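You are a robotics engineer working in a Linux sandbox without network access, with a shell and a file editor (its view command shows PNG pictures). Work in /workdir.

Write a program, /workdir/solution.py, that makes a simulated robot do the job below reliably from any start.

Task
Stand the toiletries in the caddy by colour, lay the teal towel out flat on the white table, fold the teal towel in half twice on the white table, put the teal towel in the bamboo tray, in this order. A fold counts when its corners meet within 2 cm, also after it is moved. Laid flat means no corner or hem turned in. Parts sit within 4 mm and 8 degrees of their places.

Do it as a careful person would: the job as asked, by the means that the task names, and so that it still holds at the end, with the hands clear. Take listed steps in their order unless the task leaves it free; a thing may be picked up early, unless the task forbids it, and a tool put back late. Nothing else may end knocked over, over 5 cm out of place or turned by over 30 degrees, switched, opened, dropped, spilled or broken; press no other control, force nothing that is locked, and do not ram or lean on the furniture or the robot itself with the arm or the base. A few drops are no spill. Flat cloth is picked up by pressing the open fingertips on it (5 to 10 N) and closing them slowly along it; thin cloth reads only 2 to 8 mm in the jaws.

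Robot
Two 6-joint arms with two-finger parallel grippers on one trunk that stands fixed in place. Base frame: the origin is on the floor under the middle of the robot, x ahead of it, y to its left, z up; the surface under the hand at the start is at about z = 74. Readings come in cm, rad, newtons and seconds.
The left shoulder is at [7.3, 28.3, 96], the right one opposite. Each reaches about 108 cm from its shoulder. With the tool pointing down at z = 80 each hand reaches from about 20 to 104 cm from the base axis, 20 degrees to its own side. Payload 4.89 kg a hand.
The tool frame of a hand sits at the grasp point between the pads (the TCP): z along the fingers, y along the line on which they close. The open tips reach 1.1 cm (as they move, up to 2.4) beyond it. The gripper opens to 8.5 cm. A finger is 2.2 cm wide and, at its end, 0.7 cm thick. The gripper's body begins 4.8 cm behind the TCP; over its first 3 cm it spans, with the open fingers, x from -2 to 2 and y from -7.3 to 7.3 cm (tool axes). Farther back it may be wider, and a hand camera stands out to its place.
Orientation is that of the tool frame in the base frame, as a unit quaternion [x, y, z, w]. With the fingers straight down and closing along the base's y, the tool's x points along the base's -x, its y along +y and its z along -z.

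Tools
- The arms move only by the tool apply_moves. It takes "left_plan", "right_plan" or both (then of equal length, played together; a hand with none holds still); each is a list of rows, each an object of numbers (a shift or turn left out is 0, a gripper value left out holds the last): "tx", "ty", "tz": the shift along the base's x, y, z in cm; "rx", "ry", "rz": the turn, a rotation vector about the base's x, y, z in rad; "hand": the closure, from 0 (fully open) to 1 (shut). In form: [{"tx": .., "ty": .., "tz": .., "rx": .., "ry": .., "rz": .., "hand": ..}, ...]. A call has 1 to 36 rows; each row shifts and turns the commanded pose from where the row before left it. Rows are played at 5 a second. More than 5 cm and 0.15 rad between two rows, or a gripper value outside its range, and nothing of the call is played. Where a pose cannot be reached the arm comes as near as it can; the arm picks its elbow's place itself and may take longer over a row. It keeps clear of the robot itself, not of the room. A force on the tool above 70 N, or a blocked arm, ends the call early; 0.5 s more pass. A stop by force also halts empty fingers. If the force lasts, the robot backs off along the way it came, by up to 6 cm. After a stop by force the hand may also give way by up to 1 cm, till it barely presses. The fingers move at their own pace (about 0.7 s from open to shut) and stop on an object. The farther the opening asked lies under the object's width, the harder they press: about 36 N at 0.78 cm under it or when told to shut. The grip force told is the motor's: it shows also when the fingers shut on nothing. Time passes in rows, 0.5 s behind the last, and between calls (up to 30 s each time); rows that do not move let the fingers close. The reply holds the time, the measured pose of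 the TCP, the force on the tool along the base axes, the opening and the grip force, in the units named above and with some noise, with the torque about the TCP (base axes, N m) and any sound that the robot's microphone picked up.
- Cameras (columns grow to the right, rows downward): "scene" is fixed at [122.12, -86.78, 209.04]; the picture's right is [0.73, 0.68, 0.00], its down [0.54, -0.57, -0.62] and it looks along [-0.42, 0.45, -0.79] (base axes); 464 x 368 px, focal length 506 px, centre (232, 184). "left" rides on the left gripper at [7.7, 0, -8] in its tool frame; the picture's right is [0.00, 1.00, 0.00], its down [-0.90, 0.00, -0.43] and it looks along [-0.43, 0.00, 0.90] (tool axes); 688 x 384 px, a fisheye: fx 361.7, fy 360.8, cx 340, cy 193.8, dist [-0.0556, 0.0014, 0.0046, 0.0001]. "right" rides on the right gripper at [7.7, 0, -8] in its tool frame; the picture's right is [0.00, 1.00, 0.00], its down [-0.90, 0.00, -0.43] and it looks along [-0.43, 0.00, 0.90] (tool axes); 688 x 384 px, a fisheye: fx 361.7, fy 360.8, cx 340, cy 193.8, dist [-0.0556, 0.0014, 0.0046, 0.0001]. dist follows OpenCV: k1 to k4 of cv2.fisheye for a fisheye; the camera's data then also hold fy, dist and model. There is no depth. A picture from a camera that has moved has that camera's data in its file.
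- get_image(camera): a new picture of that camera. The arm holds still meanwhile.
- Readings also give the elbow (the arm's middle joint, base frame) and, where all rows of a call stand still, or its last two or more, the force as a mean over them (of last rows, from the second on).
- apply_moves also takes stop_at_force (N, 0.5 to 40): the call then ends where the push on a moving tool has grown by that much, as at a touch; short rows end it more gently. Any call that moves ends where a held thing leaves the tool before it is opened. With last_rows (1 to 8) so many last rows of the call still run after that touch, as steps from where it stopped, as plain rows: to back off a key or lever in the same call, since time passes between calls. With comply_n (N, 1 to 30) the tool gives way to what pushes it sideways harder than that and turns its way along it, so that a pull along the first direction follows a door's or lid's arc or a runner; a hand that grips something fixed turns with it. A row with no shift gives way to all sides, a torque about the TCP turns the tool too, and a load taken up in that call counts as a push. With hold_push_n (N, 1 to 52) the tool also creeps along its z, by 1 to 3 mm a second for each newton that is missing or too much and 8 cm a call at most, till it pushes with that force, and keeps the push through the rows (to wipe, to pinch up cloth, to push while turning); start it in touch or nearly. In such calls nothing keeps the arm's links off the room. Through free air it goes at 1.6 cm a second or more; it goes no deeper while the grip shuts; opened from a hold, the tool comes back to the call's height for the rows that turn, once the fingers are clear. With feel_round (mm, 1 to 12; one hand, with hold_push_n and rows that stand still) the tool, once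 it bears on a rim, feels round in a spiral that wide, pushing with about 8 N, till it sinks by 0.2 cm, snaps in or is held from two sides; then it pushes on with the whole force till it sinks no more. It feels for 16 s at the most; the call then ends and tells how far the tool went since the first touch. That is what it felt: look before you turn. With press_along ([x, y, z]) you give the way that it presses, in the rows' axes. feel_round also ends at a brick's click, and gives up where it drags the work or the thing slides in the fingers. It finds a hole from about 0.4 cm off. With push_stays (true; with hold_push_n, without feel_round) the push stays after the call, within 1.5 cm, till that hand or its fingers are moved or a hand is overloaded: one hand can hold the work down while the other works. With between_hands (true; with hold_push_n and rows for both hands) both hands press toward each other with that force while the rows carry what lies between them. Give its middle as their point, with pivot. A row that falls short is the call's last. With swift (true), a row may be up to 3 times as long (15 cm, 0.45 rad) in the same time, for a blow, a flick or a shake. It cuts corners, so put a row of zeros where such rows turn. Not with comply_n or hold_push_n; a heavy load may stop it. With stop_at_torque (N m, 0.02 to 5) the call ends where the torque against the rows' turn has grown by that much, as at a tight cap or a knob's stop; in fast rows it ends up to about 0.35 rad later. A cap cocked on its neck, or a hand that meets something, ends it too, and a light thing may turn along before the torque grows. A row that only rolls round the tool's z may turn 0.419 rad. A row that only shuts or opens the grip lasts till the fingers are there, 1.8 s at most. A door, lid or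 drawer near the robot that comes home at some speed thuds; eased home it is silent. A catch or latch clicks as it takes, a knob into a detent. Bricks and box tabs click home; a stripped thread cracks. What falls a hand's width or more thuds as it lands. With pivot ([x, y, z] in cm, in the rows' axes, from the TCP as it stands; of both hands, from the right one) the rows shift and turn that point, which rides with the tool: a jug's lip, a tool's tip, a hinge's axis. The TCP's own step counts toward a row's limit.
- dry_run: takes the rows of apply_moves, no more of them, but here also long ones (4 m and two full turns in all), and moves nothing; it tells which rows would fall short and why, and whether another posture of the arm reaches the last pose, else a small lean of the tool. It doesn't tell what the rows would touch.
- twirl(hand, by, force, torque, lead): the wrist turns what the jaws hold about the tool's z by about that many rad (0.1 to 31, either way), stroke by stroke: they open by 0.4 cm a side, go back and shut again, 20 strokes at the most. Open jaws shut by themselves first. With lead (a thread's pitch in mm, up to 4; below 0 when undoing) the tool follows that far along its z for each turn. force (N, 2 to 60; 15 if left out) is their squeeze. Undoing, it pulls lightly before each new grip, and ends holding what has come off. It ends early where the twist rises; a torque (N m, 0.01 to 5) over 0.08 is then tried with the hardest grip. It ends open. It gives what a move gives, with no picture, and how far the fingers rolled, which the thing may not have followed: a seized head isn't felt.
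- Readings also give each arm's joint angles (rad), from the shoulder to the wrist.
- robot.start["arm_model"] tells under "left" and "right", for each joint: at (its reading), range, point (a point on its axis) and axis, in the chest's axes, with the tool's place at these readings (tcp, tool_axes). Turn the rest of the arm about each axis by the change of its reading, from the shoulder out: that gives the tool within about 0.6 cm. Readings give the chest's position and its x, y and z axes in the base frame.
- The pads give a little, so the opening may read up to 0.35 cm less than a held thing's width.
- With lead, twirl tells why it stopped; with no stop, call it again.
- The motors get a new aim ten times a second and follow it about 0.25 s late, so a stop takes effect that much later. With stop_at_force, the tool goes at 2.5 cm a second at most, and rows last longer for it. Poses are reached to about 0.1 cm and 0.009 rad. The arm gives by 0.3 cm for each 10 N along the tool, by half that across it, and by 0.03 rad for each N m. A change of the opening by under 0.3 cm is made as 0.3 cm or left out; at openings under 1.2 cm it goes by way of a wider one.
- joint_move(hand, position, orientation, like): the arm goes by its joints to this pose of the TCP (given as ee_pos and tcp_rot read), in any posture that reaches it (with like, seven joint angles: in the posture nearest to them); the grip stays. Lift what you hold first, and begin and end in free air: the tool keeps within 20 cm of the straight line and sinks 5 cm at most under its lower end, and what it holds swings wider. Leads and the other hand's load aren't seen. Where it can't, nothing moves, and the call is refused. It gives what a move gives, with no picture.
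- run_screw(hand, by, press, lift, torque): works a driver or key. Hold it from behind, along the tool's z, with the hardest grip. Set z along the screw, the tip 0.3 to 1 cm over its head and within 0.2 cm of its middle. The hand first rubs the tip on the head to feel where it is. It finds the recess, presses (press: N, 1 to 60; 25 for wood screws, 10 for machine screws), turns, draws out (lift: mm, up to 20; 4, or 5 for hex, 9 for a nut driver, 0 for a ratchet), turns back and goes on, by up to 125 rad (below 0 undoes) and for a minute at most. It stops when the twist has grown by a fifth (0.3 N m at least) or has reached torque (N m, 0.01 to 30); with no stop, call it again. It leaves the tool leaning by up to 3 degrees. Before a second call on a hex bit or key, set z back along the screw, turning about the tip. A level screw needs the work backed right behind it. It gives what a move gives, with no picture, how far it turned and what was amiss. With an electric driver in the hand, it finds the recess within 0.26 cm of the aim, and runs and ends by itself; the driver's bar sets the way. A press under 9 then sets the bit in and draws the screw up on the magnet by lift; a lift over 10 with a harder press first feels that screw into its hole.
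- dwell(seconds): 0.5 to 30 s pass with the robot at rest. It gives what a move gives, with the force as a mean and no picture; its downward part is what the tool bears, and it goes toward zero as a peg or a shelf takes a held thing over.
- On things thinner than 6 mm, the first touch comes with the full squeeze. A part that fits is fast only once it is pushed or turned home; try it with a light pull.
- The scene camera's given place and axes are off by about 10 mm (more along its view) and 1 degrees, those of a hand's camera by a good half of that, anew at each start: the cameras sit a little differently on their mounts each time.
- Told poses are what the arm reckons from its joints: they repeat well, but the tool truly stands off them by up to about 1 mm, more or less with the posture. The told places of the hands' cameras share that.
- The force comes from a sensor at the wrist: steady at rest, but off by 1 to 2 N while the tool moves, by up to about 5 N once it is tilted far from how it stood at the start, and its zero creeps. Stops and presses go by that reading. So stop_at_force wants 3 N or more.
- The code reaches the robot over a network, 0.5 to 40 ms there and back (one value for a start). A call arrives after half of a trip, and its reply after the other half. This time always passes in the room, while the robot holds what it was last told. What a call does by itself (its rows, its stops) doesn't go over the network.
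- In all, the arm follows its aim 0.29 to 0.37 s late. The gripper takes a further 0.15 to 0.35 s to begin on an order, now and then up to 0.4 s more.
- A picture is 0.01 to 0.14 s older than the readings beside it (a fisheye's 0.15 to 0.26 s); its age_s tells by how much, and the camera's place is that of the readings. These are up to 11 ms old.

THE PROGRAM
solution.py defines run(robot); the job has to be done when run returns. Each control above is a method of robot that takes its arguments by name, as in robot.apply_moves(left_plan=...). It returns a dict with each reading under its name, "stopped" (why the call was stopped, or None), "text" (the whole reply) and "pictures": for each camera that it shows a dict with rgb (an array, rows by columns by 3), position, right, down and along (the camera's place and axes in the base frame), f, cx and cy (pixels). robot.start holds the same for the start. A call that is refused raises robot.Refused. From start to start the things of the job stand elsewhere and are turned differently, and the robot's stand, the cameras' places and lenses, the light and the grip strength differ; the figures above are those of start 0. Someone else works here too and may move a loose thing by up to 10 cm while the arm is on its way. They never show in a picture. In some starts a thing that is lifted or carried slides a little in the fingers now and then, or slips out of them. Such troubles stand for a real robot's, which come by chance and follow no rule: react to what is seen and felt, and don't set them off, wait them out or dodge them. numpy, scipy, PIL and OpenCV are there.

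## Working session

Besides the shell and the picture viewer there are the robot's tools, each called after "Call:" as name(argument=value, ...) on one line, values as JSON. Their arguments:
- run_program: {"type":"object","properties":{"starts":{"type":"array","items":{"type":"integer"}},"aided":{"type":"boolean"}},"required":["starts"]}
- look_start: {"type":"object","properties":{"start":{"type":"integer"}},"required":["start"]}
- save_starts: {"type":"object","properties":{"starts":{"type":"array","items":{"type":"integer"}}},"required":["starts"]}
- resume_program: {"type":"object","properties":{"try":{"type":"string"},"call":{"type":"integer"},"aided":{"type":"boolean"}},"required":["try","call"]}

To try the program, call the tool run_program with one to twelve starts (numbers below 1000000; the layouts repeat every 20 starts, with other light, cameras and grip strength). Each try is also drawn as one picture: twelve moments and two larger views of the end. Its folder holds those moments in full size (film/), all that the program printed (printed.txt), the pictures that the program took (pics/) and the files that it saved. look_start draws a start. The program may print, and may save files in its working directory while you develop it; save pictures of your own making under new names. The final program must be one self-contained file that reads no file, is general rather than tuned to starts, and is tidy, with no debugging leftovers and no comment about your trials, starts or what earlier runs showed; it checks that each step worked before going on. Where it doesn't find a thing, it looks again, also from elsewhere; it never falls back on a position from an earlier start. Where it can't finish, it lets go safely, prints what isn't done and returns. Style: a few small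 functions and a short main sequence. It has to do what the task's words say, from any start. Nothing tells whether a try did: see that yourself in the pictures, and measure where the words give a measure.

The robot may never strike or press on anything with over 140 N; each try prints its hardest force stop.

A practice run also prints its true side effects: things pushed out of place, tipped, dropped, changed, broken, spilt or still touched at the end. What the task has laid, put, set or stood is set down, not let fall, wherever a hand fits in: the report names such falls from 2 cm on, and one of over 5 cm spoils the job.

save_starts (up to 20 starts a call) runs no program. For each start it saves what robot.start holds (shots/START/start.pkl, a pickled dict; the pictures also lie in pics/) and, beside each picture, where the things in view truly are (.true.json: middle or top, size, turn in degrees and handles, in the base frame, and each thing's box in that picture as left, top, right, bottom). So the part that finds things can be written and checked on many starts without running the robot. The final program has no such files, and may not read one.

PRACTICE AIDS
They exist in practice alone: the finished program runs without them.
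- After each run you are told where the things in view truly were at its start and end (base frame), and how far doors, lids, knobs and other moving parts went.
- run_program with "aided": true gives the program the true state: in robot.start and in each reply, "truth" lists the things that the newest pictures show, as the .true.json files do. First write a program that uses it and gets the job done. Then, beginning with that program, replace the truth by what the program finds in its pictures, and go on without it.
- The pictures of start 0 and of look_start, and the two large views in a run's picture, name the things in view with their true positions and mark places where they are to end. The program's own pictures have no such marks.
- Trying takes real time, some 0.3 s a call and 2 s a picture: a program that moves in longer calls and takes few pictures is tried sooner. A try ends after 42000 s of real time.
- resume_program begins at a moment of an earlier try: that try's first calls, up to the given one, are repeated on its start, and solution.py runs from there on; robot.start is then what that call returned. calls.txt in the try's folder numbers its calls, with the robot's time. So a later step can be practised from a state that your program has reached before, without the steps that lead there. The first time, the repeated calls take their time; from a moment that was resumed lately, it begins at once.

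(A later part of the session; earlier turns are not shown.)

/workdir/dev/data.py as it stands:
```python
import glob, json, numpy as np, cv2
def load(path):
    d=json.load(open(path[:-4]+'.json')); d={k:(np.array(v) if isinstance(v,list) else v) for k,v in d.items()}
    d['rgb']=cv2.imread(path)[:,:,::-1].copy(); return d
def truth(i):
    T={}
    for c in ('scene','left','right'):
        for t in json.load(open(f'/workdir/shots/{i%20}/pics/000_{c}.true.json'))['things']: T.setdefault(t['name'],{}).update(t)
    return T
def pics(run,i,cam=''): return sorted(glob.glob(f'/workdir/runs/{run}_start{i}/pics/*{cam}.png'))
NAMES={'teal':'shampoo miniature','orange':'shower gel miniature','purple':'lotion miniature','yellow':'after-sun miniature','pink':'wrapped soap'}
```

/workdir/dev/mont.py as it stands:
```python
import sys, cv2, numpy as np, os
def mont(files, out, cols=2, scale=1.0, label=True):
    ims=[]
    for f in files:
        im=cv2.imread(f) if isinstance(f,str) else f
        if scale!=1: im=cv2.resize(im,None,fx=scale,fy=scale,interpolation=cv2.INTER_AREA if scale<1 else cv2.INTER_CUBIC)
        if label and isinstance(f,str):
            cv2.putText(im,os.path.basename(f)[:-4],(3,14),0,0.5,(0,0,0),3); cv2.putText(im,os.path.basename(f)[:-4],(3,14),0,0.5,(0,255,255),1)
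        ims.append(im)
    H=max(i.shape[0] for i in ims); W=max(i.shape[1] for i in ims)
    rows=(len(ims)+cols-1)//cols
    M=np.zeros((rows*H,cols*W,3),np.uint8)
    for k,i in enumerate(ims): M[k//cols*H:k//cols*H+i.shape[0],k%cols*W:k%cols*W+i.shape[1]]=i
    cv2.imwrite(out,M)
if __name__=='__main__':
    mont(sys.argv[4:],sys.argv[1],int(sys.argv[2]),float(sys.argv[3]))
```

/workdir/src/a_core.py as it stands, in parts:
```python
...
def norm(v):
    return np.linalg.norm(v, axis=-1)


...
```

```bash
cd /workdir && cat > dev/zs.py <<'EOF'
import json,glob,sys,numpy as np
for f in sorted(glob.glob('runs/049_start*/rec.jsonl')):
    print(f[5:17])
    line=''
    for l in open(f):
        r=json.loads(l); R=np.array(r['R'])
        if r['tag']=='1before':
            if line: print(line)
            line='  '
        if r['tag'] in('1before','1done','2down','2done','3done'):
            line+=f"{r['tag']} {' '.join('%.1f'%z for z in R[:,2])} t{r['top']-74:.1f} | "
    print(line)
EOF
python3 dev/zs.py; cat dev/tops.py | head -30
```

```text
049_start100
  1before 0.3 0.3 0.8 0.3 t0.8 | 1done 0.3 1.4 0.8 2.2 t2.4 | 2done 0.3 0.9 1.4 1.8 t3.7 | 
  1before 0.3 0.3 1.1 0.3 t1.1 | 1done 0.3 1.6 0.7 1.6 t2.2 | 2done 0.3 0.9 1.5 2.2 t3.5 | 3done 0.8 1.4 1.9 2.6 t3.7 | 
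049_start101
  1before 0.3 0.6 0.3 0.3 t0.9 | 1done 0.3 0.8 0.3 1.6 t2.4 | 2done 0.3 0.8 1.1 2.6 t4.3 | 3done 0.8 1.3 1.6 3.0 t5.0 | 
  1before 0.3 0.3 0.3 0.3 t0.9 | 1done 0.3 2.7 0.3 2.2 t2.7 | 
  1before 0.3 0.3 0.3 0.3 t1.0 | 1done 0.3 0.9 0.3 2.1 t2.3 | 2done 0.3 0.8 1.3 2.2 t3.7 | 3done 0.8 1.3 1.8 2.8 t4.1 | 
049_start102
  1before 0.4 0.3 1.1 0.5 t1.1 | 1done 0.3 2.1 0.8 1.5 t2.1 | 2done 0.3 0.9 1.4 2.0 t4.2 | 3done 0.8 1.4 1.9 2.5 t4.1 | 
049_start103
  1before 0.3 0.6 0.3 0.3 t0.9 | 1done 0.3 0.9 0.3 1.3 t2.5 | 2done 0.3 0.8 1.2 2.4 t4.5 | 
  1before 0.3 0.3 0.3 0.3 t0.9 | 1done 0.3 1.1 0.3 1.6 t2.2 | 2done 0.3 0.9 1.6 2.2 t4.0 | 
  1before 0.3 0.4 0.4 0.6 t0.9 | 1done 0.3 1.4 0.3 1.4 t2.2 | 2done 0.3 0.8 1.5 2.5 t3.9 | 
  1before 0.3 0.5 1.1 0.3 t1.1 | 1done 0.3 0.9 0.7 1.7 t2.2 | 2done 0.3 0.8 1.3 1.9 t3.6 | 3done 0.8 1.3 1.9 2.4 t3.9 | 
  1before 0.3 0.3 0.3 0.5 t0.9 | 1done 0.3 1.5 0.3 1.2 t2.0 | 2done 0.3 0.9 1.6 2.2 t3.3 | 3done 0.8 1.5 2.0 2.6 t3.7 | 
049_start104
  1before 0.3 0.3 1.2 0.3 t1.3 | 1done 0.3 1.4 0.4 1.8 t2.1 | 2done 0.3 0.8 1.2 2.1 t3.8 | 3done 0.8 1.3 1.8 2.5 t4.1 | 
  1before 0.3 0.3 0.8 0.4 t0.8 | 1done 0.3 0.3 0.7 3.2 t3.4 | 
  1before 0.3 0.3 0.3 0.3 t0.8 | 
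  1before 0.4 0.3 0.3 0.3 t1.1 | 1done 0.3 0.9 0.3 1.8 t2.4 | 2done 0.3 0.8 1.6 2.3 t4.0 | 3done 0.8 1.3 2.1 2.7 t4.3 | 
049_start105
  1before 0.4 0.5 0.3 0.3 t0.9 | 1done 0.3 1.2 0.3 1.3 t2.6 | 2done 0.3 0.9 1.2 2.3 t3.9 | 
  1before 0.3 0.6 0.3 0.3 t0.9 | 1done 0.3 0.9 0.3 1.9 t2.1 | 2done 0.3 0.8 1.3 2.4 t3.7 | 3done 0.8 1.3 1.8 2.8 t3.9 | 
049_start106
  1before 0.3 0.3 0.9 0.3 t0.9 | 1done 0.3 1.8 0.8 2.1 t2.2 | 2done 0.3 0.9 1.5 2.1 t3.6 | 3done 0.8 1.5 2.0 2.6 t3.9 | 
  1before 0.3 0.3 0.3 0.3 t0.9 | 1done 0.3 1.5 0.3 1.7 t2.3 | 2done 0.3 0.8 1.3 2.9 t3.8 | 3done 0.8 1.3 1.8 3.2 t4.3 | 
049_start107
  1before 0.3 0.3 0.3 0.3 t0.7 | 1done 0.3 0.9 0.3 1.6 t2.2 | 2done 0.3 0.7 1.2 2.7 t3.9 | 3done 0.8 1.3 1.8 2.7 t4.1 | 
049_start108
  1before 0.4 0.6 0.3 0.3 t1.0 | 1done 0.3 1.5 0.3 0.9 t2.5 | 2done 0.3 0.9 1.4 2.8 t4.1 | 3done 0.8 1.4 2.0 3.1 t4.5 | 
049_start109
  1before 0.3 0.3 0.3 0.5 t0.8 | 1done 0.3 1.6 0.3 1.9 t2.2 | 2done 0.3 0.9 1.5 2.4 t3.5 | 3done 0.8 1.4 1.9 2.8 t3.8 | 
049_start110
  1before 0.4 0.5 0.3 0.3 t0.8 | 1done 0.3 1.4 0.3 1.6 t2.4 | 2done 0.3 0.8 0.9 2.7 t4.1 | 
  1before 0.3 0.3 0.3 0.3 t0.9 | 1done 0.3 1.5 0.3 1.9 t2.0 | 2done 0.3 0.9 1.4 2.4 t3.9 | 3done 0.8 1.4 1.9 2.7 t4.0 | 
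049_start111
  1before 0.3 0.7 0.4 1.0 t1.0 | 1done 0.3 0.9 0.3 1.7 t2.2 | 2done 0.3 0.8 1.6 2.4 t3.8 | 3done 0.8 1.3 2.1 2.7 t4.1 | 
import sys
from lib import *
from data import *
from mont import mont
import re, ast
def mount_of(run,i,hand='left'):
    l=[x for x in open(f'/workdir/runs/{run}_start{i}/log.txt') if 'cal '+hand in x][-1]; a=re.findall(r'\[([^\]]*)\]',l)
    return np.r_[np.fromstring(a[0],sep=' '),np.radians(np.fromstring(a[1],sep=' '))]
def images(run,i):
    """call number -> file"""
    fs=[f for f in sorted(glob.glob(f'/workdir/runs/{run}_start{i}/pics/*.png'),key=lambda f:int(f.split('/')[-1].split('_')[0])) if '/000_' not in f]
    ns=[int(l.split()[0]) for l in open(f'/workdir/runs/{run}_start{i}/calls.txt') if 'get_image' in l]
    return dict(zip(ns,fs))
def tagged(run,i,tags):
    im=images(run,i)
    for l in open(f'/workdir/runs/{run}_start{i}/log.txt'):
        w=l.split()
        if len(w)>1 and w[1] in tags:
            n=int(w[0].split('/')[0]); f=im[max(k for k in im if k<=n)]
            m=re.search(r'\[\[.*\]\]',l)
            yield w[1],f,np.array(ast.literal_eval(m.group(0))) if m else None
def view_of(run,i,f):
    cam=f[:-4].split('_')[-1]
    return View(load(f),None if cam=='scene' else mount_of(run,i,cam))
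def rect(v,c,C=None,half=28,px=5.4,text=''):
    g=grid(c-half,c+half,1/px)[::-1,::-1]; p=v.project(lifted(g,74.4)).astype(np.float32)
    im=cv2.remap(np.clip(v.rgb*190,0,255).astype(np.uint8)[:,:,::-1],p[...,0],p[...,1],cv2.INTER_CUBIC)
    if C is not None:
        for k,q in enumerate(C):
            a=((c+half-q[:2])*px)[::-1].astype(int); cv2.circle(im,tuple(a),2,(0,0,255),-1); cv2.putText(im,str(k),tuple(a+3),0,0.4,(0,0,255),1)
```

```bash
cd /workdir && cat > dev/zs2.py <<'EOF'
import json,glob,sys,numpy as np,collections
rows=[]
for f in sorted(glob.glob('runs/0*_start*/rec.jsonl')):
    own=None; cur=None
    for l in open(f):
        r=json.loads(l)
        if 'C' not in r: continue
        C=np.array(r['C'])
        if r['tag']=='0done': own=C
        if r['tag']=='1before':
            cur=None
            if own is None: continue
            d=np.linalg.norm(C[:,None]-own,axis=-1)
            if d.min(1).max()>1: continue
            o=d.argmin(1); a,b=own[1]-own[0],own[2]-own[1]
            cur=dict(run=f[5:-10],face=int(np.sign(a[0]*b[1]-a[1]*b[0])),o=o,z0=own[:,2]-74,long01=np.linalg.norm(a)>35); rows.append(cur)
        if cur and r['tag'] in('1done','2done','3done'): cur[r['tag']]=C
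rows=[r for r in rows if '2done' in r]
print(len(rows),collections.Counter(r['run'][:3] for r in rows))
G=collections.defaultdict(list)
for r in rows: G[r['face'],r['o'][2]].append(r)
for k in sorted(G):
    g=G[k]; z0=np.array([r['z0'] for r in g])
    dz2=[r['2done'][3,2]-r['2done'][0,2] for r in g]; dz3=[r['3done'][3,2]-r['3done'][0,2] for r in g if '3done' in r]
    print('face',k[0],'top',k[1],'n',len(g),'z0 mean',z0.mean(0).round(2),'sd',z0.std(0).round(2),'\n    dz2',np.sort(np.round(dz2,1)),'\n    dz3',np.sort(np.round(dz3,1)))
EOF
python3 dev/zs2.py
```

```text
123 Counter({'031': 41, '041': 30, '042': 29, '049': 22, '029': 1})
face -1 top 0 n 18 z0 mean [0.33 0.38 0.44 0.59] sd [0.09 0.18 0.24 0.29] 
    dz2 [0.  0.  1.4 1.7 1.8 1.8 1.9 2.  2.1 2.1 2.1 2.3 2.3 2.3 2.4 2.4 2.5 2.6] 
    dz3 [0.  0.7 1.3 1.5 1.5 1.5 1.6 1.8 1.9 2.  2.  2.  2.  2.4 2.8]
face -1 top 1 n 7 z0 mean [0.33 0.3  0.49 0.59] sd [0.07 0.   0.12 0.31] 
    dz2 [1.8 2.  2.1 2.3 2.4 2.5 2.5] 
    dz3 [1.6 2.  2.2 2.3 2.3]
face -1 top 2 n 35 z0 mean [0.44 0.4  0.49 0.45] sd [0.26 0.19 0.33 0.24] 
    dz2 [0.4 0.6 0.8 0.9 1.6 1.7 1.7 1.7 1.8 1.8 1.8 1.9 1.9 1.9 1.9 2.  2.  2.1
 2.1 2.1 2.2 2.2 2.3 2.3 2.3 2.3 2.3 2.4 2.5 2.5 2.5 2.5 2.5 2.6 2.7] 
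    dz3 [0.5 1.2 1.3 1.3 1.4 1.5 1.6 1.7 1.7 1.7 1.8 1.8 1.9 1.9 1.9 1.9 1.9 2.
 2.  2.  2.  2.1 2.1 2.1 2.1 2.4 2.4 2.5 2.5 2.8 3.3]
face -1 top 3 n 8 z0 mean [0.36 0.35 0.36 0.47] sd [0.13 0.07 0.13 0.36] 
    dz2 [1.8 2.1 2.1 2.2 2.2 2.2 2.4 2.4] 
    dz3 [1.7 2.  2.  2.  2.1 2.1 2.2 2.3]
face 1 top 0 n 8 z0 mean [0.49 0.54 0.46 0.37] sd [0.3  0.34 0.22 0.14] 
    dz2 [1.3 1.7 1.8 1.8 1.8 2.2 2.2 2.5] 
    dz3 [1.6 1.7 1.7 1.9 2.  2.3]
face 1 top 1 n 23 z0 mean [0.46 0.53 0.34 0.43] sd [0.29 0.4  0.15 0.19] 
    dz2 [0.  0.  0.6 0.8 1.2 1.4 1.5 1.7 1.8 1.8 1.8 1.9 1.9 1.9 1.9 2.  2.  2.
 2.1 2.1 2.4 2.5 2.5] 
    dz3 [0.8 0.9 1.4 1.7 1.8 1.8 1.8 1.8 1.8 1.9 1.9 1.9 2.  2.  2.  2.2 2.2]
face 1 top 2 n 5 z0 mean [0.44 0.46 0.48 0.42] sd [0.28 0.27 0.31 0.12] 
    dz2 [1.7 1.9 2.  2.  2.1] 
    dz3 [1.6 1.7 1.7 1.8 1.8]
face 1 top 3 n 19 z0 mean [0.5  0.42 0.41 0.42] sd [0.27 0.18 0.19 0.17] 
    dz2 [0.  0.2 0.5 1.6 1.7 1.8 1.9 2.  2.  2.  2.1 2.1 2.2 2.2 2.3 2.4 2.6 2.6
 2.8] 
    dz3 [1.1 1.2 1.6 1.8 1.8 1.9 2.  2.  2.1 2.1 2.2 2.2 2.3 2.4 2.5 2.7]
```

```bash
cd /workdir && cat >> dev/zs2.py <<'EOF'
good=[r for r in rows if r['run'][:3] in('041','042','049') and np.linalg.norm(r['2done'][:,None,:2]-r['2done'][:,:2],axis=-1).max()<2.2]
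good.sort(key=lambda r:r['2done'][3,2])
for r in good:
    C=r.get('3done')
    print(r['run'],r['face'],r['o'],'z0',r['z0'][r['o']].round(1),'z1',(r['1done'][:,2]-74).round(1),'z2',(r['2done'][:,2]-74).round(1),'' if C is None else ('z3',(C[:,2]-74.5).round(1).tolist(),'3D %.2f'%np.linalg.norm(C[:,None]-C,axis=-1).max()))
EOF
python3 dev/zs2.py | tail -n +26; sed -n '/0done/,/2done/p' runs/049_start102/log.txt | cut -c1-260 | head -30; grep -B22 -m1 0done runs/049_start102/log.txt | cut -c1-260
```

```text
face 1 top 3 n 19 z0 mean [0.5  0.42 0.41 0.42] sd [0.27 0.18 0.19 0.17] 
    dz2 [0.  0.2 0.5 1.6 1.7 1.8 1.9 2.  2.  2.  2.1 2.1 2.2 2.2 2.3 2.4 2.6 2.6
 2.8] 
    dz3 [1.1 1.2 1.6 1.8 1.8 1.9 2.  2.  2.1 2.1 2.2 2.2 2.3 2.4 2.5 2.7]
049_start100 1 [2 3 1 0] z0 [0.3 0.3 0.8 0.3] z1 [0.3 1.4 0.8 2.2] z2 [0.3 0.9 1.4 1.8] 
042_start87 -1 [3 2 0 1] z0 [0.7 0.8 0.4 0.3] z1 [0.5 0.9 0.4 1.5] z2 [0.5 0.9 1.2 1.9] ('z3', [0.5, 0.9, 1.1, 0.5], '3D 3.85')
049_start103 -1 [1 0 2 3] z0 [0.3 0.5 1.1 0.3] z1 [0.3 0.9 0.7 1.7] z2 [0.3 0.8 1.3 1.9] ('z3', [0.3, 0.8, 1.4, 1.9], '3D 1.95')
041_start64 -1 [1 0 2 3] z0 [0.3 1.3 0.3 0.7] z1 [0.3 0.9 0.3 0.9] z2 [0.3 0.9 1.5 2. ] ('z3', [0.3, 0.9, 1.5, 1.7], '3D 2.41')
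041_start67 -1 [3 2 0 1] z0 [0.3 0.3 0.7 0.3] z1 [0.3 1.4 0.6 1.8] z2 [0.3 0.9 1.3 2. ] ('z3', [0.3, 0.9, 1.2, 1.8], '3D 2.25')
041_start70 1 [2 3 1 0] z0 [0.3 0.7 1.7 0.4] z1 [0.3 1.5 1.5 1.4] z2 [0.3 0.9 1.5 2. ] ('z3', [0.3, 0.9, 1.5, 2.0], '3D 2.18')
042_start81 -1 [1 0 2 3] z0 [0.8 0.3 1.8 0.5] z1 [0.4 1.  1.2 2.1] z2 [0.3 0.8 1.8 2. ] ('z3', [0.3, 0.9, 1.8, 2.0], '3D 1.95')
042_start87 1 [3 2 0 1] z0 [0.3 0.3 0.9 1.1] z1 [0.3 1.5 0.7 1.6] z2 [0.3 0.8 1.3 2. ] ('z3', [0.3, 0.8, 1.4, 2.0], '3D 2.44')
049_start102 1 [1 0 2 3] z0 [0.4 0.3 1.1 0.5] z1 [0.3 2.1 0.8 1.5] z2 [0.3 0.9 1.4 2. ] ('z3', [0.3, 0.9, 1.4, 2.0], '3D 1.70')
041_start64 1 [3 2 0 1] z0 [0.3 0.3 0.3 0.3] z1 [0.3 1.8 0.3 1.6] z2 [0.3 0.9 1.4 2.1] ('z3', [0.3, 0.9, 1.5, 2.0], '3D 2.93')
041_start68 -1 [0 1 3 2] z0 [0.3 0.4 1.4 0.4] z1 [0.3 1.9 1.3 2.1] z2 [0.3 0.8 1.2 2.1] ('z3', [0.3, 0.7, 1.0, 2.0], '3D 1.80')
041_start69 -1 [1 0 2 3] z0 [0.3 0.3 0.3 0.3] z1 [0.3 0.9 0.3 1.8] z2 [0.3 0.8 1.5 2.1] ('z3', [0.3, 0.8, 1.6, 2.1], '3D 2.05')
041_start70 -1 [2 3 1 0] z0 [0.6 0.3 0.3 0.3] z1 [0.4 1.6 0.3 1.1] z2 [0.3 0.9 1.1 2.1] ('z3', [0.3, 0.9, 1.2, 1.9], '3D 2.03')
041_start72 1 [2 3 1 0] z0 [0.3 0.3 0.3 1.5] z1 [0.3 1.9 0.3 1.3] z2 [0.3 1.  1.6 2.1] ('z3', [0.3, 1.1, 1.6, 2.1], '3D 2.34')
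041_start75 1 [3 2 0 1] z0 [0.5 0.4 0.3 1.1] z1 [0.5 1.6 0.3 0.5] z2 [0.3 0.9 1.6 2.1] ('z3', [0.3, 0.9, 1.8, 2.2], '3D 2.21')
042_start81 -1 [3 2 0 1] z0 [0.3 0.4 0.3 0.3] z1 [0.3 2.2 0.3 1.7] z2 [0.3 1.  0.9 2.1] ('z3', [0.3, 1.0, 1.0, 1.8], '3D 2.35')
042_start82 1 [3 2 0 1] z0 [0.7 0.3 1.1 0.3] z1 [0.5 1.6 0.7 1.6] z2 [0.3 0.9 1.6 2.1] ('z3', [0.3, 0.9, 1.5, 1.9], '3D 2.55')
042_start86 1 [2 3 1 0] z0 [0.3 0.4 0.8 0.3] z1 [0.3 1.4 0.4 2.7] z2 [0.3 0.9 1.3 2.1] ('z3', [0.3, 0.9, 1.4, 2.1], '3D 2.03')
049_start104 -1 [1 0 2 3] z0 [0.3 0.3 1.2 0.3] z1 [0.3 1.4 0.4 1.8] z2 [0.3 0.8 1.2 2.1] ('z3', [0.3, 0.8, 1.3, 2.0], '3D 2.05')
049_start106 1 [2 3 1 0] z0 [0.3 0.3 0.9 0.3] z1 [0.3 1.8 0.8 2.1] z2 [0.3 0.9 1.5 2.1] ('z3', [0.3, 1.0, 1.5, 2.1], '3D 2.08')
041_start74 -1 [3 2 0 1] z0 [0.3 1.3 0.3 0.3] z1 [0.3 0.9 0.3 1.4] z2 [0.3 0.9 1.3 2.2] ('z3', [0.3, 0.9, 1.3, 1.8], '3D 1.69')
041_start75 1 [2 3 1 0] z0 [0.6 0.9 0.3 0.4] z1 [0.3 0.9 0.3 1.9] z2 [0.3 0.8 1.4 2.2] 
042_start79 1 [1 0 2 3] z0 [0.3 0.3 0.3 0.3] z1 [0.3 1.8 0.3 1.4] z2 [0.3 0.8 1.4 2.2] ('z3', [0.3, 0.8, 1.3, 2.1], '3D 2.46')
042_start82 -1 [1 0 2 3] z0 [0.7 0.3 0.5 0.7] z1 [0.5 1.2 0.4 0.9] z2 [0.3 0.9 1.4 2.2] ('z3', [0.3, 0.9, 1.5, 1.6], '3D 2.24')
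042_start82 1 [0 1 3 2] z0 [0.3 0.6 0.6 0.7] z1 [0.3 1.8 0.6 1.6] z2 [0.3 1.  1.6 2.2] ('z3', [0.3, 1.0, 1.6, 1.9], '3D 1.71')
049_start100 1 [2 3 1 0] z0 [0.3 0.3 1.1 0.3] z1 [0.3 1.6 0.7 1.6] z2 [0.3 0.9 1.5 2.2] ('z3', [0.3, 0.9, 1.4, 2.1], '3D 1.93')
049_start101 -1 [1 0 2 3] z0 [0.3 0.3 0.3 0.3] z1 [0.3 0.9 0.3 2.1] z2 [0.3 0.8 1.3 2.2] ('z3', [0.3, 0.8, 1.3, 2.3], '3D 2.09')
049_start103 -1 [1 0 2 3] z0 [0.3 0.3 0.3 0.3] z1 [0.3 1.1 0.3 1.6] z2 [0.3 0.9 1.6 2.2] 
049_start103 1 [2 3 1 0] z0 [0.3 0.3 0.3 0.5] z1 [0.3 1.5 0.3 1.2] z2 [0.3 0.9 1.6 2.2] ('z3', [0.3, 1.0, 1.5, 2.1], '3D 1.81')
041_start64 1 [1 0 2 3] z0 [1.  1.  0.4 0.3] z1 [0.6 1.3 0.3 1.5] z2 [0.3 0.8 1.3 2.3] ('z3', [0.3, 0.8, 1.3, 2.1], '3D 2.82')
041_start73 1 [1 0 2 3] z0 [0.3 0.3 0.3 0.6] z1 [0.3 1.6 0.3 1.5] z2 [0.3 0.9 1.6 2.3] ('z3', [0.3, 0.9, 1.7, 2.0], '3D 2.22')
041_start74 1 [0 1 3 2] z0 [0.5 0.3 0.3 0.3] z1 [0.3 1.6 0.3 1.6] z2 [0.3 1.  1.5 2.3] ('z3', [0.3, 1.0, 1.5, 2.3], '3D 2.87')
042_start76 1 [0 1 3 2] z0 [0.5 0.3 0.3 0.4] z1 [0.3 1.9 0.3 1.2] z2 [0.3 1.  1.6 2.3] ('z3', [0.3, 0.9, 1.6, 2.2], '3D 2.01')
042_start77 -1 [1 0 2 3] z0 [0.3 0.3 0.4 0.3] z1 [0.3 1.5 0.3 1.8] z2 [0.3 0.8 1.4 2.3] ('z3', [0.3, 0.8, 1.4, 2.2], '3D 1.93')
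042_start79 -1 [3 2 0 1] z0 [0.8 0.4 0.3 0.3] z1 [0.3 1.9 0.3 1.5] z2 [0.3 0.8 1.4 2.3] ('z3', [0.3, 0.8, 1.4, 2.3], '3D 2.09')
042_start81 1 [2 3 1 0] z0 [0.3 0.3 0.3 0.4] z1 [0.3 1.6 0.3 1.9] z2 [0.3 0.9 1.3 2.3] ('z3', [0.3, 0.9, 1.2, 2.2], '3D 2.22')
042_start85 1 [2 3 1 0] z0 [0.3 0.7 0.3 0.6] z1 [0.3 1.4 0.3 1.4] z2 [0.3 0.8 1.7 2.3] ('z3', [0.3, 0.8, 1.6, 2.3], '3D 2.10')
042_start87 1 [2 3 1 0] z0 [0.3 0.3 0.3 0.3] z1 [0.3 1.7 0.3 1.6] z2 [0.3 1.1 1.6 2.3] ('z3', [0.3, 1.1, 1.5, 2.3], '3D 2.16')
049_start104 -1 [1 0 2 3] z0 [0.4 0.3 0.3 0.3] z1 [0.3 0.9 0.3 1.8] z2 [0.3 0.8 1.6 2.3] ('z3', [0.3, 0.8, 1.6, 2.2], '3D 2.12')
049_start105 -1 [2 3 1 0] z0 [0.4 0.5 0.3 0.3] z1 [0.3 1.2 0.3 1.3] z2 [0.3 0.9 1.2 2.3] 
041_start65 -1 [0 1 3 2] z0 [0.4 0.3 0.3 0.3] z1 [0.3 1.4 0.3 1.6] z2 [0.3 0.8 1.3 2.4] ('z3', [0.3, 0.8, 1.4, 2.4], '3D 2.13')
041_start72 -1 [3 2 0 1] z0 [0.9 0.4 0.3 0.3] z1 [0.7 1.8 0.3 1.5] z2 [0.3 0.9 1.4 2.4] ('z3', [0.3, 0.8, 1.4, 2.3], '3D 2.01')
041_start74 -1 [3 2 0 1] z0 [1.1 0.3 0.3 0.3] z1 [0.6 1.3 0.3 1.7] z2 [0.3 0.8 1.4 2.4] ('z3', [0.3, 0.9, 1.4, 2.2], '3D 2.03')
042_start83 1 [0 1 3 2] z0 [0.3 0.3 0.5 0.3] z1 [0.3 1.7 0.5 1.9] z2 [0.3 0.8 1.3 2.4] ('z3', [0.3, 0.7, 1.2, 2.3], '3D 2.09')
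042_start83 -1 [0 1 3 2] z0 [0.7 0.3 0.3 0.3] z1 [0.7 2.  0.3 1.4] z2 [0.3 0.9 1.3 2.4] ('z3', [0.3, 0.9, 1.3, 2.4], '3D 2.27')
042_start83 -1 [1 0 2 3] z0 [0.3 0.3 0.5 0.7] z1 [0.3 0.8 0.3 1.6] z2 [0.3 0.8 1.4 2.4] ('z3', [0.3, 0.8, 1.4, 2.3], '3D 2.04')
042_start84 1 [1 0 2 3] z0 [0.3 0.3 0.3 0.4] z1 [0.3 1.7 0.3 1. ] z2 [0.3 1.  1.4 2.4] ('z3', [0.3, 1.0, 1.4, 1.9], '3D 3.71')
049_start103 -1 [2 3 1 0] z0 [0.3 0.6 0.3 0.3] z1 [0.3 0.9 0.3 1.3] z2 [0.3 0.8 1.2 2.4] 
049_start105 -1 [1 0 2 3] z0 [0.3 0.6 0.3 0.3] z1 [0.3 0.9 0.3 1.9] z2 [0.3 0.8 1.3 2.4] ('z3', [0.3, 0.8, 1.3, 2.3], '3D 2.13')
049_start109 1 [2 3 1 0] z0 [0.3 0.3 0.3 0.5] z1 [0.3 1.6 0.3 1.9] z2 [0.3 0.9 1.5 2.4] ('z3', [0.3, 0.9, 1.4, 2.3], '3D 2.03')
049_start110 1 [2 3 1 0] z0 [0.3 0.3 0.3 0.3] z1 [0.3 1.5 0.3 1.9] z2 [0.3 0.9 1.4 2.4] ('z3', [0.3, 0.9, 1.4, 2.2], '3D 1.98')
049_start111 -1 [1 0 2 3] z0 [0.3 0.7 0.4 1. ] z1 [0.3 0.9 0.3 1.7] z2 [0.3 0.8 1.6 2.4] ('z3', [0.3, 0.8, 1.6, 2.2], '3D 1.95')
041_start66 1 [3 2 0 1] z0 [0.3 0.6 0.3 0.3] z1 [0.3 1.7 0.3 1.9] z2 [0.3 0.8 1.2 2.5] ('z3', [0.3, 0.8, 1.2, 2.3], '3D 2.14')
041_start68 1 [0 1 3 2] z0 [0.3 0.3 0.9 0.3] z1 [0.3 1.8 0.8 1.9] z2 [0.3 0.9 1.4 2.5] ('z3', [0.3, 0.9, 1.4, 2.4], '3D 2.60')
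041_start71 -1 [0 1 3 2] z0 [0.3 0.3 0.3 0.3] z1 [0.3 1.7 0.3 2. ] z2 [0.3 0.9 1.3 2.5] ('z3', [0.3, 1.0, 1.3, 2.3], '3D 2.25')
042_start76 -1 [0 1 3 2] z0 [0.3 0.3 0.3 0.7] z1 [0.3 2.  0.3 1.1] z2 [0.3 0.9 1.4 2.5] ('z3', [0.3, 0.8, 1.4, 2.3], '3D 2.34')
042_start78 -1 [0 1 3 2] z0 [0.3 0.4 0.6 0.3] z1 [0.3 1.6 0.6 1.7] z2 [0.3 0.9 1.4 2.5] ('z3', [0.3, 0.9, 1.4, 2.3], '3D 2.04')
042_start80 1 [0 1 3 2] z0 [0.9 0.3 0.4 0.4] z1 [0.4 1.7 0.3 2. ] z2 [0.3 0.9 1.4 2.5] ('z3', [0.3, 0.9, 1.3, 2.6], '3D 2.38')
049_start103 1 [3 2 0 1] z0 [0.3 0.4 0.4 0.6] z1 [0.3 1.4 0.3 1.4] z2 [0.3 0.8 1.5 2.5] 
041_start67 -1 [1 0 2 3] z0 [0.3 0.3 0.5 0.3] z1 [0.3 0.9 0.4 1.7] z2 [0.3 0.8 1.3 2.6] ('z3', [0.3, 0.8, 1.3, 2.4], '3D 2.24')
041_start68 -1 [1 0 2 3] z0 [0.6 0.4 0.3 0.3] z1 [0.6 1.2 0.3 1.3] z2 [0.3 0.8 1.2 2.6] ('z3', [0.3, 0.8, 1.2, 2.4], '3D 3.45')
041_start72 -1 [1 0 2 3] z0 [0.3 0.3 0.6 0.3] z1 [0.3 1.  0.3 1.8] z2 [0.3 0.9 1.4 2.6] ('z3', [0.3, 0.8, 1.4, 2.4], '3D 2.61')
042_start78 -1 [2 3 1 0] z0 [0.7 0.3 0.3 0.3] z1 [0.4 1.7 0.3 0.9] z2 [0.3 0.9 1.5 2.6] ('z3', [0.4, 1.0, 1.5, 2.4], '3D 2.13')
042_start84 1 [0 1 3 2] z0 [0.7 0.7 0.3 0.3] z1 [0.6 1.  0.3 1.6] z2 [0.5 0.9 1.5 2.6] ('z3', [0.6, 0.9, 1.4, 2.4], '3D 2.35')
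049_start101 1 [0 1 3 2] z0 [0.3 0.6 0.3 0.3] z1 [0.3 0.8 0.3 1.6] z2 [0.3 0.8 1.1 2.6] ('z3', [0.3, 0.8, 1.1, 2.5], '3D 2.35')
041_start71 1 [0 1 3 2] z0 [0.7 0.3 0.3 0.7] z1 [0.5 1.5 0.3 1.5] z2 [0.3 0.9 1.4 2.7] ('z3', [0.3, 0.8, 1.4, 2.8], '3D 2.64')
042_start78 -1 [0 1 3 2] z0 [0.3 0.5 0.3 0.3] z1 [0.3 1.3 0.3 1.6] z2 [0.3 0.9 1.4 2.7] ('z3', [0.3, 0.8, 1.3, 2.6], '3D 2.36')
042_start84 -1 [0 1 3 2] z0 [0.3 0.3 0.3 0.3] z1 [0.3 1.6 0.3 1.4] z2 [0.3 0.9 1.4 2.7] ('z3', [0.3, 0.8, 1.4, 2.5], '3D 2.29')
042_start86 -1 [2 3 1 0] z0 [0.5 1.3 0.3 0.3] z1 [0.3 1.6 0.3 2. ] z2 [0.3 0.9 1.4 2.7] ('z3', [0.3, 0.9, 1.4, 2.5], '3D 2.38')
049_start107 -1 [1 0 2 3] z0 [0.3 0.3 0.3 0.3] z1 [0.3 0.9 0.3 1.6] z2 [0.3 0.7 1.2 2.7] ('z3', [0.3, 0.8, 1.3, 2.2], '3D 1.96')
049_start110 -1 [3 2 0 1] z0 [0.4 0.5 0.3 0.3] z1 [0.3 1.4 0.3 1.6] z2 [0.3 0.8 0.9 2.7] 
041_start66 -1 [1 0 2 3] z0 [0.3 0.3 0.3 0.6] z1 [0.3 0.9 0.3 1.9] z2 [0.3 0.8 1.2 2.8] ('z3', [0.3, 0.9, 1.2, 2.7], '3D 2.69')
042_start79 1 [3 2 0 1] z0 [0.3 0.4 0.3 0.3] z1 [0.3 1.3 0.3 2.1] z2 [0.3 0.8 1.1 2.8] ('z3', [0.3, 0.7, 1.2, 2.6], '3D 3.00')
049_start108 -1 [2 3 1 0] z0 [0.4 0.6 0.3 0.3] z1 [0.3 1.5 0.3 0.9] z2 [0.3 0.9 1.4 2.8] ('z3', [0.3, 0.9, 1.5, 2.6], '3D 2.34')
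049_start106 1 [0 1 3 2] z0 [0.3 0.3 0.3 0.3] z1 [0.3 1.5 0.3 1.7] z2 [0.3 0.8 1.3 2.9] ('z3', [0.3, 0.8, 1.3, 2.7], '3D 2.75')
041_start73 -1 [3 2 0 1] z0 [1.  0.3 0.3 0.3] z1 [0.4 1.9 0.3 1.7] z2 [0.4 1.  1.5 3. ] ('z3', [0.4, 1.0, 1.5, 2.8], '3D 2.87')
042_start85 -1 [2 3 1 0] z0 [0.5 0.5 0.3 0.5] z1 [0.5 2.  0.3 1.1] z2 [0.5 0.9 1.5 3. ] ('z3', [0.5, 0.9, 1.5, 2.8], '3D 2.67')
355/607 0done [[0.0, 0.0, 0.3], [1.1, -27.7, 0.4], [41.6, -27.2, 1.1], [41.3, -0.1, 0.5]] 0.99 75.1 {'box': array([[ 46.69, -25.21],
       [ 87.3 , -24.8 ],
       [ 86.91,   2.25],
       [ 45.49,   2.4 ]]), 'tries': 4}
355/607 1before [[0.0, -0.0, 0.4], [-27.7, 1.2, 0.3], [-0.7, -40.5, 1.1], [-27.8, -40.1, 0.5]] 0.99 75.1 {'mid': array([ 66.39, -11.05]), 'box': array([[ 86.79,   2.33],
       [ 45.57,   2.49],
       [ 46.61, -25.13],
       [ 87.41, -24.69]])}
361/614    drift [([-0.0, -0.0], 1), ([-0.0, -0.0], 0)]
365/626    stack 0.08 [ 0.1 -0.5  1.9]
365/626    stack 0.11 [ 1.1 -0.1  2.1]
367/631    scooped [2.5, 3.0]
378/654    cloth 2 550 0.78
378/654 1done [[0.0, -0.0, 0.3], [0.0, 0.2, 2.1], [-0.5, -41.1, 0.8], [-0.2, -39.9, 1.5]] 0.51 76.1 {'area': 560, 'box': array([[ 87.99, -11.09],
       [ 45.59, -11.37],
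       [ 45.87, -24.91],
       [ 87.41, -24.69]]), 'rect': True, 'z': np.float64(74.66348362592228), 'mid': [66.5, -17.9, 74.7]}
378/654    SIZE [42.4  13.54 41.54 13.62] 560
384/659    CHECK 1.06
390/664    CHECK 0.09
390/664 2before [[0.0, 0.0, 0.3], [0.2, 0.0, 2.1], [-39.9, -0.2, 1.5], [-41.1, -0.5, 0.8]] 0.51 76.1 {'mid': array([ 66.6 , -17.87]), 'box': array([[ 87.99, -11.09],
       [ 45.59, -11.37],
       [ 45.87, -24.91],
       [ 87.41, -24.69]])}
394/669    drift [([-0.0, -0.0], 7)]
396/676    stack 0.49 [-0.1 -0.1  2.5]
398/680    scooped [8.4]
408/700    cloth 2 284 0.79
408/700 2done [[0.0, 0.0, 0.3], [0.2, 0.4, 0.9], [0.2, 0.2, 1.4], [-0.5, -0.2, 2.0]] 0.25 78.2 {'area': 282, 'box': array([[ 66.14, -10.84],
270/465 SEEN 2 0.52 None
270/465    holds [(6.4, [[66.0, 5.0], [47.0, -14.0]]), (4.4, [[94.0, 1.0], [66.0, 5.0]]), (3.3, [[94.0, 1.0], [47.0, -14.0]]), (1.4, [[55.0, -21.0], [94.0, 1.0]])]
270/465    plan [[65.9, 2.8], [48.7, -13.7]] {'left': [[65.9, 2.8, 86.9, 0.8, 0.0, 0.0], [80.5, 1.4, 114.4, 1.6, 0.6, 0.0], [37.5, 1.4, 74.9, 1.6, 0.0, 0.0]], 'right': [[48.7, -13.7, 86.9, 0.8, 0.0, 0.0], [80.5, -22.4, 114.4, 1.6, -0.6, 0.0], [37.5, -22.4, 74.
276/471    drift [([0.2, 0.2], 1), ([-0.0, -0.2], 3)]
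281/492    pinch [('left', np.float64(74.7), 0.64), ('right', np.float64(74.3), 0.64)]
284/501    stretch 23.85 24.73 3.6 2.5
296/524    cloth 2 868 0.0
300/526    cloth 3 867 0.0
304/529    cloth 4 866 0.0
308/532    cloth 5 864 0.0
312/534    cloth 6 863 0.0
316/537    cloth 7 863 0.0
320/540    cloth 8 863 0.0
324/542 SEEN 3 0.79 None
324/542    holds [(7.1, [[35.0, -24.0], [61.0, -24.0]]), (4.4, [[34.0, 2.0], [35.0, -24.0]]), (-0.3, [[63.0, 13.0]]), (-0.4, [[61.0, -24.0]])]
324/542    plan [[36.0, -22.4], [60.0, -22.8]] {'right': [[36.0, -22.4, 86.9, -0.0, 0.0, 0.0], [35.5, -22.5, 114.4, 1.6, 0.0, 0.0], [83.5, -22.5, 74.9, 1.6, 0.0, 0.0]], 'left': [[60.0, -22.8, 86.9, -0.0, 0.0, 0.0], [35.5, 1.5, 114.4, 1.6, 0.0, 0.0], [83.5, 1.5
330/549    drift [([-0.0, -0.0], 5), ([-0.0, -0.0], 0)]
335/571    pinch [('right', np.float64(74.4), 0.64), ('left', np.float64(74.3), 0.49)]
338/580    stretch 23.99 24.81 3.7 2.5
351/604    cloth 2 1100 0.0
355/607    cloth 3 1100 0.87
355/607 SEEN 4 0.99 [40.62 27.06 41.42 27.63]
355/607 0done [[0.0, 0.0, 0.3], [1.1, -27.7, 0.4], [41.6, -27.2, 1.1], [41.3, -0.1, 0.5]] 0.99 75.1 {'box': array([[ 46.69, -25.21],
```

```bash
cd /workdir && cat > dev/zs3.py <<'EOF'
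import json,glob,sys,numpy as np,collections
G=collections.defaultdict(list)
for f in sorted(glob.glob('runs/0*/rec.jsonl')):
    for l in open(f):
        r=json.loads(l)
        if r['tag'] in ('1done','2done'):
            R=np.array(r['R']); G[f[5:8],r['tag']].append((R,r.get('par')))
for k,g in G.items():
    if k[1]=='2done':
        ok=[R for R,p in g if np.linalg.norm(R[:,None,:2]-R[:,:2],axis=-1).max()<3]
        z=[R[:,2].max()-R[:,2].min() for R in ok]
    else:
        z=[R[j+1,2]-R[j,2] for R,p in g for j in (0,2) if np.linalg.norm(R[j,:2]-R[j+1,:2])<2.5]
    print(k,len(g),len(z),'dz %.2f sd %.2f'%(np.mean(z),np.std(z)) if z else '',str(g[0][1])[:230])
EOF
python3 dev/zs3.py; ls -t dev/main_*.py | head -3; cat $(ls -t dev/main_r*.py | head -1); cat dev/dbg.py dev/nodebug.py
```

```text
('013', '1done') 34 64 dz 0.46 sd 0.31 {'X': 0, 'shift': 0.6, 'sq1': 75.4, 'grip2': [3.4, 5.4], 'lat': 3.5, 'open2': 5.5, 'z2': 76.0, 'roll': 0, 'grip3': ['lat', 4, 6], 'z3': 84, 'smooth3': 0}
('013', '2done') 34 16 dz 1.81 sd 0.32 {'X': 0, 'shift': 0.6, 'sq1': 75.4, 'grip2': [3.4, 5.4], 'lat': 3.5, 'open2': 5.5, 'z2': 76.0, 'roll': 0, 'grip3': ['lat', 4, 6], 'z3': 84, 'smooth3': 0}
('014', '1done') 32 64 dz 0.58 sd 0.26 {'X': 1, 'Q1': {'opening': 4.6, 'force': 7, 'inset': 1.8, 'stretch': 1, 'lays': [[0, 0, 5], [1.1, 0, 5]]}, 'Q2': {'opening': 6, 'force': 7, 'inset': 2.4, 'stretch': 1, 'lays': [[1.1, 0.7, 8], [1.1, 0.7, 5]]}, 'grip3': [3, 6], 'ove
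('014', '2done') 31 5 dz 1.60 sd 0.43 {'X': 1, 'Q1': {'opening': 4.6, 'force': 7, 'inset': 1.8, 'stretch': 1, 'lays': [[0, 0, 5], [1.1, 0, 5]]}, 'Q2': {'opening': 6, 'force': 7, 'inset': 2.4, 'stretch': 1, 'lays': [[1.1, 0.7, 8], [1.1, 0.7, 5]]}, 'grip3': [3, 6], 'ove
('015', '1done') 62 102 dz 0.51 sd 0.31 {'kind': 'FY', 'X': 0, 'Q1': {'opening': 4.6, 'force': 7, 'inset': 1.8, 'gap': 0}, 'Q2': {'opening': 4.6, 'force': 7, 'gap': 1.6, 'margin': 1.3, 'side': 4, 'extra': 3, 'arc': 0, 'smooth': 0.5}, 'Q3': {'d': 3.2, 'R': 0.35, 'gap': 0
('015', '2done') 51 6 dz 1.28 sd 0.33 {'kind': 'FY', 'X': 0, 'Q1': {'opening': 4.6, 'force': 7, 'inset': 1.8, 'gap': 0}, 'Q2': {'opening': 4.6, 'force': 7, 'gap': 1.6, 'margin': 1.3, 'side': 4, 'extra': 3, 'arc': 0, 'smooth': 0.5}, 'Q3': {'d': 3.2, 'R': 0.35, 'gap': 0
('020', '2done') 1 1 dz 1.30 sd 0.00 {}
('021', '2done') 1 1 dz 1.60 sd 0.00 {}
('022', '2done') 1 0  {}
('023', '2done') 1 1 dz 1.40 sd 0.00 {}
('024', '2done') 1 1 dz 2.70 sd 0.00 {}
('025', '2done') 1 0  {}
('026', '2done') 1 0  {}
('027', '2done') 1 1 dz 1.80 sd 0.00 {}
('028', '2done') 1 1 dz 2.60 sd 0.00 {}
('029', '1done') 1 2 dz 0.35 sd 0.15 {'shift1': 0.45, 'skew': 0.2, 'pre': 0.0, 'slant': 0, 'd2': 5.0, 'gap2': 1.2, 'shift2': 0.6, 'inset2': 2.0, 'open2': 3.8, 'd3': 7.0, 'gap3': 0.0, 'aside': 2.5, 'roll3': 0.5, 'pat': 6}
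('029', '2done') 1 1 dz 2.30 sd 0.00 {'shift1': 0.45, 'skew': 0.2, 'pre': 0.0, 'slant': 0, 'd2': 5.0, 'gap2': 1.2, 'shift2': 0.6, 'inset2': 2.0, 'open2': 3.8, 'd3': 7.0, 'gap3': 0.0, 'aside': 2.5, 'roll3': 0.5, 'pat': 6}
('030', '1done') 1 2 dz 1.30 sd 0.00 {}
('031', '1done') 47 81 dz 0.54 sd 0.30 {'shift1': 0.0, 'skew': 0, 'pre': 1.05, 'slant': 0, 'd2': 3.2, 'gap2': 1.2, 'shift2': 1.4, 'inset2': 2.0, 'open2': 3.8, 'd3': 7.0, 'gap3': 0.0, 'aside': 0.0, 'roll3': 0.5, 'pat': 0}
('031', '2done') 41 25 dz 2.28 sd 0.38 {'shift1': 0.0, 'skew': 0, 'pre': 1.05, 'slant': 0, 'd2': 3.2, 'gap2': 1.2, 'shift2': 1.4, 'inset2': 2.0, 'open2': 3.8, 'd3': 7.0, 'gap3': 0.0, 'aside': 0.0, 'roll3': 0.5, 'pat': 0}
('032', '1done') 1 2 dz 1.35 sd 0.15 {}
('032', '2done') 1 1 dz 2.20 sd 0.00 {}
('033', '2done') 1 1 dz 2.20 sd 0.00 {}
('034', '1done') 1 1 dz 3.40 sd 0.00 {}
('034', '2done') 1 0  {}
('035', '1done') 1 2 dz 0.75 sd 0.15 {}
('035', '2done') 1 1 dz 2.30 sd 0.00 {}
('041', '1done') 35 65 dz 1.13 sd 0.43 {'b1': 0.7, 'a1': 0.7, 'b2': 1.3, 'd3': 3.0, 'gap3': 0.0}
('041', '2done') 30 27 dz 2.05 sd 0.25 {'b1': 0.7, 'a1': 0.7, 'b2': 1.3, 'd3': 3.0, 'gap3': 0.0}
('042', '1done') 34 61 dz 1.24 sd 0.46 {'firm': 99}
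('042', '2done') 29 29 dz 2.05 sd 0.25 {'firm': 99}
('049', '1done') 24 45 dz 1.14 sd 0.40 {}
('049', '2done') 22 22 dz 2.04 sd 0.28 {}
dev/main_r7.py
dev/main_r6.py
dev/main_items.py


def show(arms, tag):
    arms.look(RIGHT); C = towel_truth(); C = C[_X.setdefault('o', np.argsort(C[:, 2]))]; R = C - C[0]
    print(tag, R[1:].round(1).tolist(), '3d', norm(R[3]).round(2), 'top', _S['T']['teal towel']['top_z'])
def pat(arms, xy, yaw, width, force):
    p = posed(xy, 81.5, wrap(yaw, np.pi))
    arms.travel({RIGHT: p}, floor=81.5, width=width)
    arms.move({RIGHT: [at_height(p, 74.0)]}, step=0.3, stop_at_force=force)
    z = arms.pose[RIGHT][2]
    arms.grip([RIGHT], [width] * 6, hold_push_n=force, press_along=[0, 0, -1])
    print('  z', round(z, 2), round(arms.pose[RIGHT][2], 2), arms.force(RIGHT))
    arms.move({RIGHT: [raised(p, 2)]}, step=1.0)
def run(robot):
    arms = resumed(robot); C = towel_truth(); c = C.mean(0); m = np.array(_S['T']['teal towel']['centre'])
    d = np.sign(m - c)[:2]
    arms.inspect(RIGHT, c, 18, wrap(heading(d)), -0.6, floor=78); show(arms, 'before')
    for k, (off, width, force) in enumerate((((1.0, 1.0), 0, 6), ((3, 3), 2, 6), ((2, 2), 3, 15), ((1.0, 1.0), 0, 15), ((5, 2), 2, 15))):
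        pat(arms, c[:2] + d * off, heading(d), width, force); show(arms, f'pat{k}')
    arms.inspect(RIGHT, c, 18, wrap(heading(d)), -0.6, floor=78); robot.dwell(seconds=10); show(arms, 'after')


# ---- dev only
import time as _time, traceback as _tb
np.set_printoptions(precision=2, suppress=True, linewidth=220)
_NAMES = {'teal': 'shampoo miniature', 'orange': 'shower gel miniature', 'purple': 'lotion miniature', 'yellow': 'after-sun miniature', 'pink': 'wrapped soap'}
_S = {'T': {}, 't': 0, 'n': 0, 't0': _time.time(), 'pic': 0}
class _Spy:
    def __init__(s, r):
        s._r = r; s.start = r.start; s.Refused = r.Refused; s._note(r.start)
    def _note(s, rep):
        if isinstance(rep, dict):
            _S['t'] = rep.get('time', _S['t'])
            for t in rep.get('truth') or []: _S['T'].setdefault(t['name'], {}).update(t)
    def __getattr__(s, k):
        f = getattr(s._r, k)
        def g(*a, **kw):
            rep = f(*a, **kw); _S['n'] += 1; s._note(rep)
            if k == 'apply_moves' and rep.get('stopped') and 'stop_at_force' not in kw: log('!! stopped', rep['stopped'])
            return rep
        return g
def log(*a):
    with open('log.txt', 'a') as f: print(f"{_S['n']}/{_S['t']:.0f}", *[(np.round(x, 2) if isinstance(x, float) else [int(v) for v in x] if isinstance(x, list) and x and isinstance(x[0], np.integer) else x) for x in a], file=f)
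def caddy_error(c):
    t = _S['T'].get('caddy')
    return t and np.r_[c[:2] - t['centre'][:2], np.degrees(wrap(c[2] - np.radians(t['yaw'])))]
def item_error(it):
    t = _S['T'].get(_NAMES[it.name])
    return t and (str(np.round(it.middle() - t['centre'], 2)) + (f" tilt{t['tilt']}" if t['tilt'] else ''))
def truth_offset(name):
    t, c = _S['T'].get(_NAMES[name]), _S['T'].get('caddy')
    return t and c and (np.r_[turned(np.subtract(t['centre'][:2], c['centre'][:2]), -np.radians(c['yaw'])) - [PLACES[name], 0], t['foot_top_z'][0] - 74], t['tilt'], (t['yaw'] - c['yaw']) % 180 if name == 'pink' else '')
def towel_truth():
    t = _S['T'].get('teal towel')
    return t and np.array(t['own_corners'])
_run = run
def run(robot):
    try: _run(_Spy(robot))
    except Exception: log(_tb.format_exc()); print('EXC', _tb.format_exc()[-300:])
    log('wall', round(_time.time() - _S['t0']))
def DEBUG(*a, **k): pass
```

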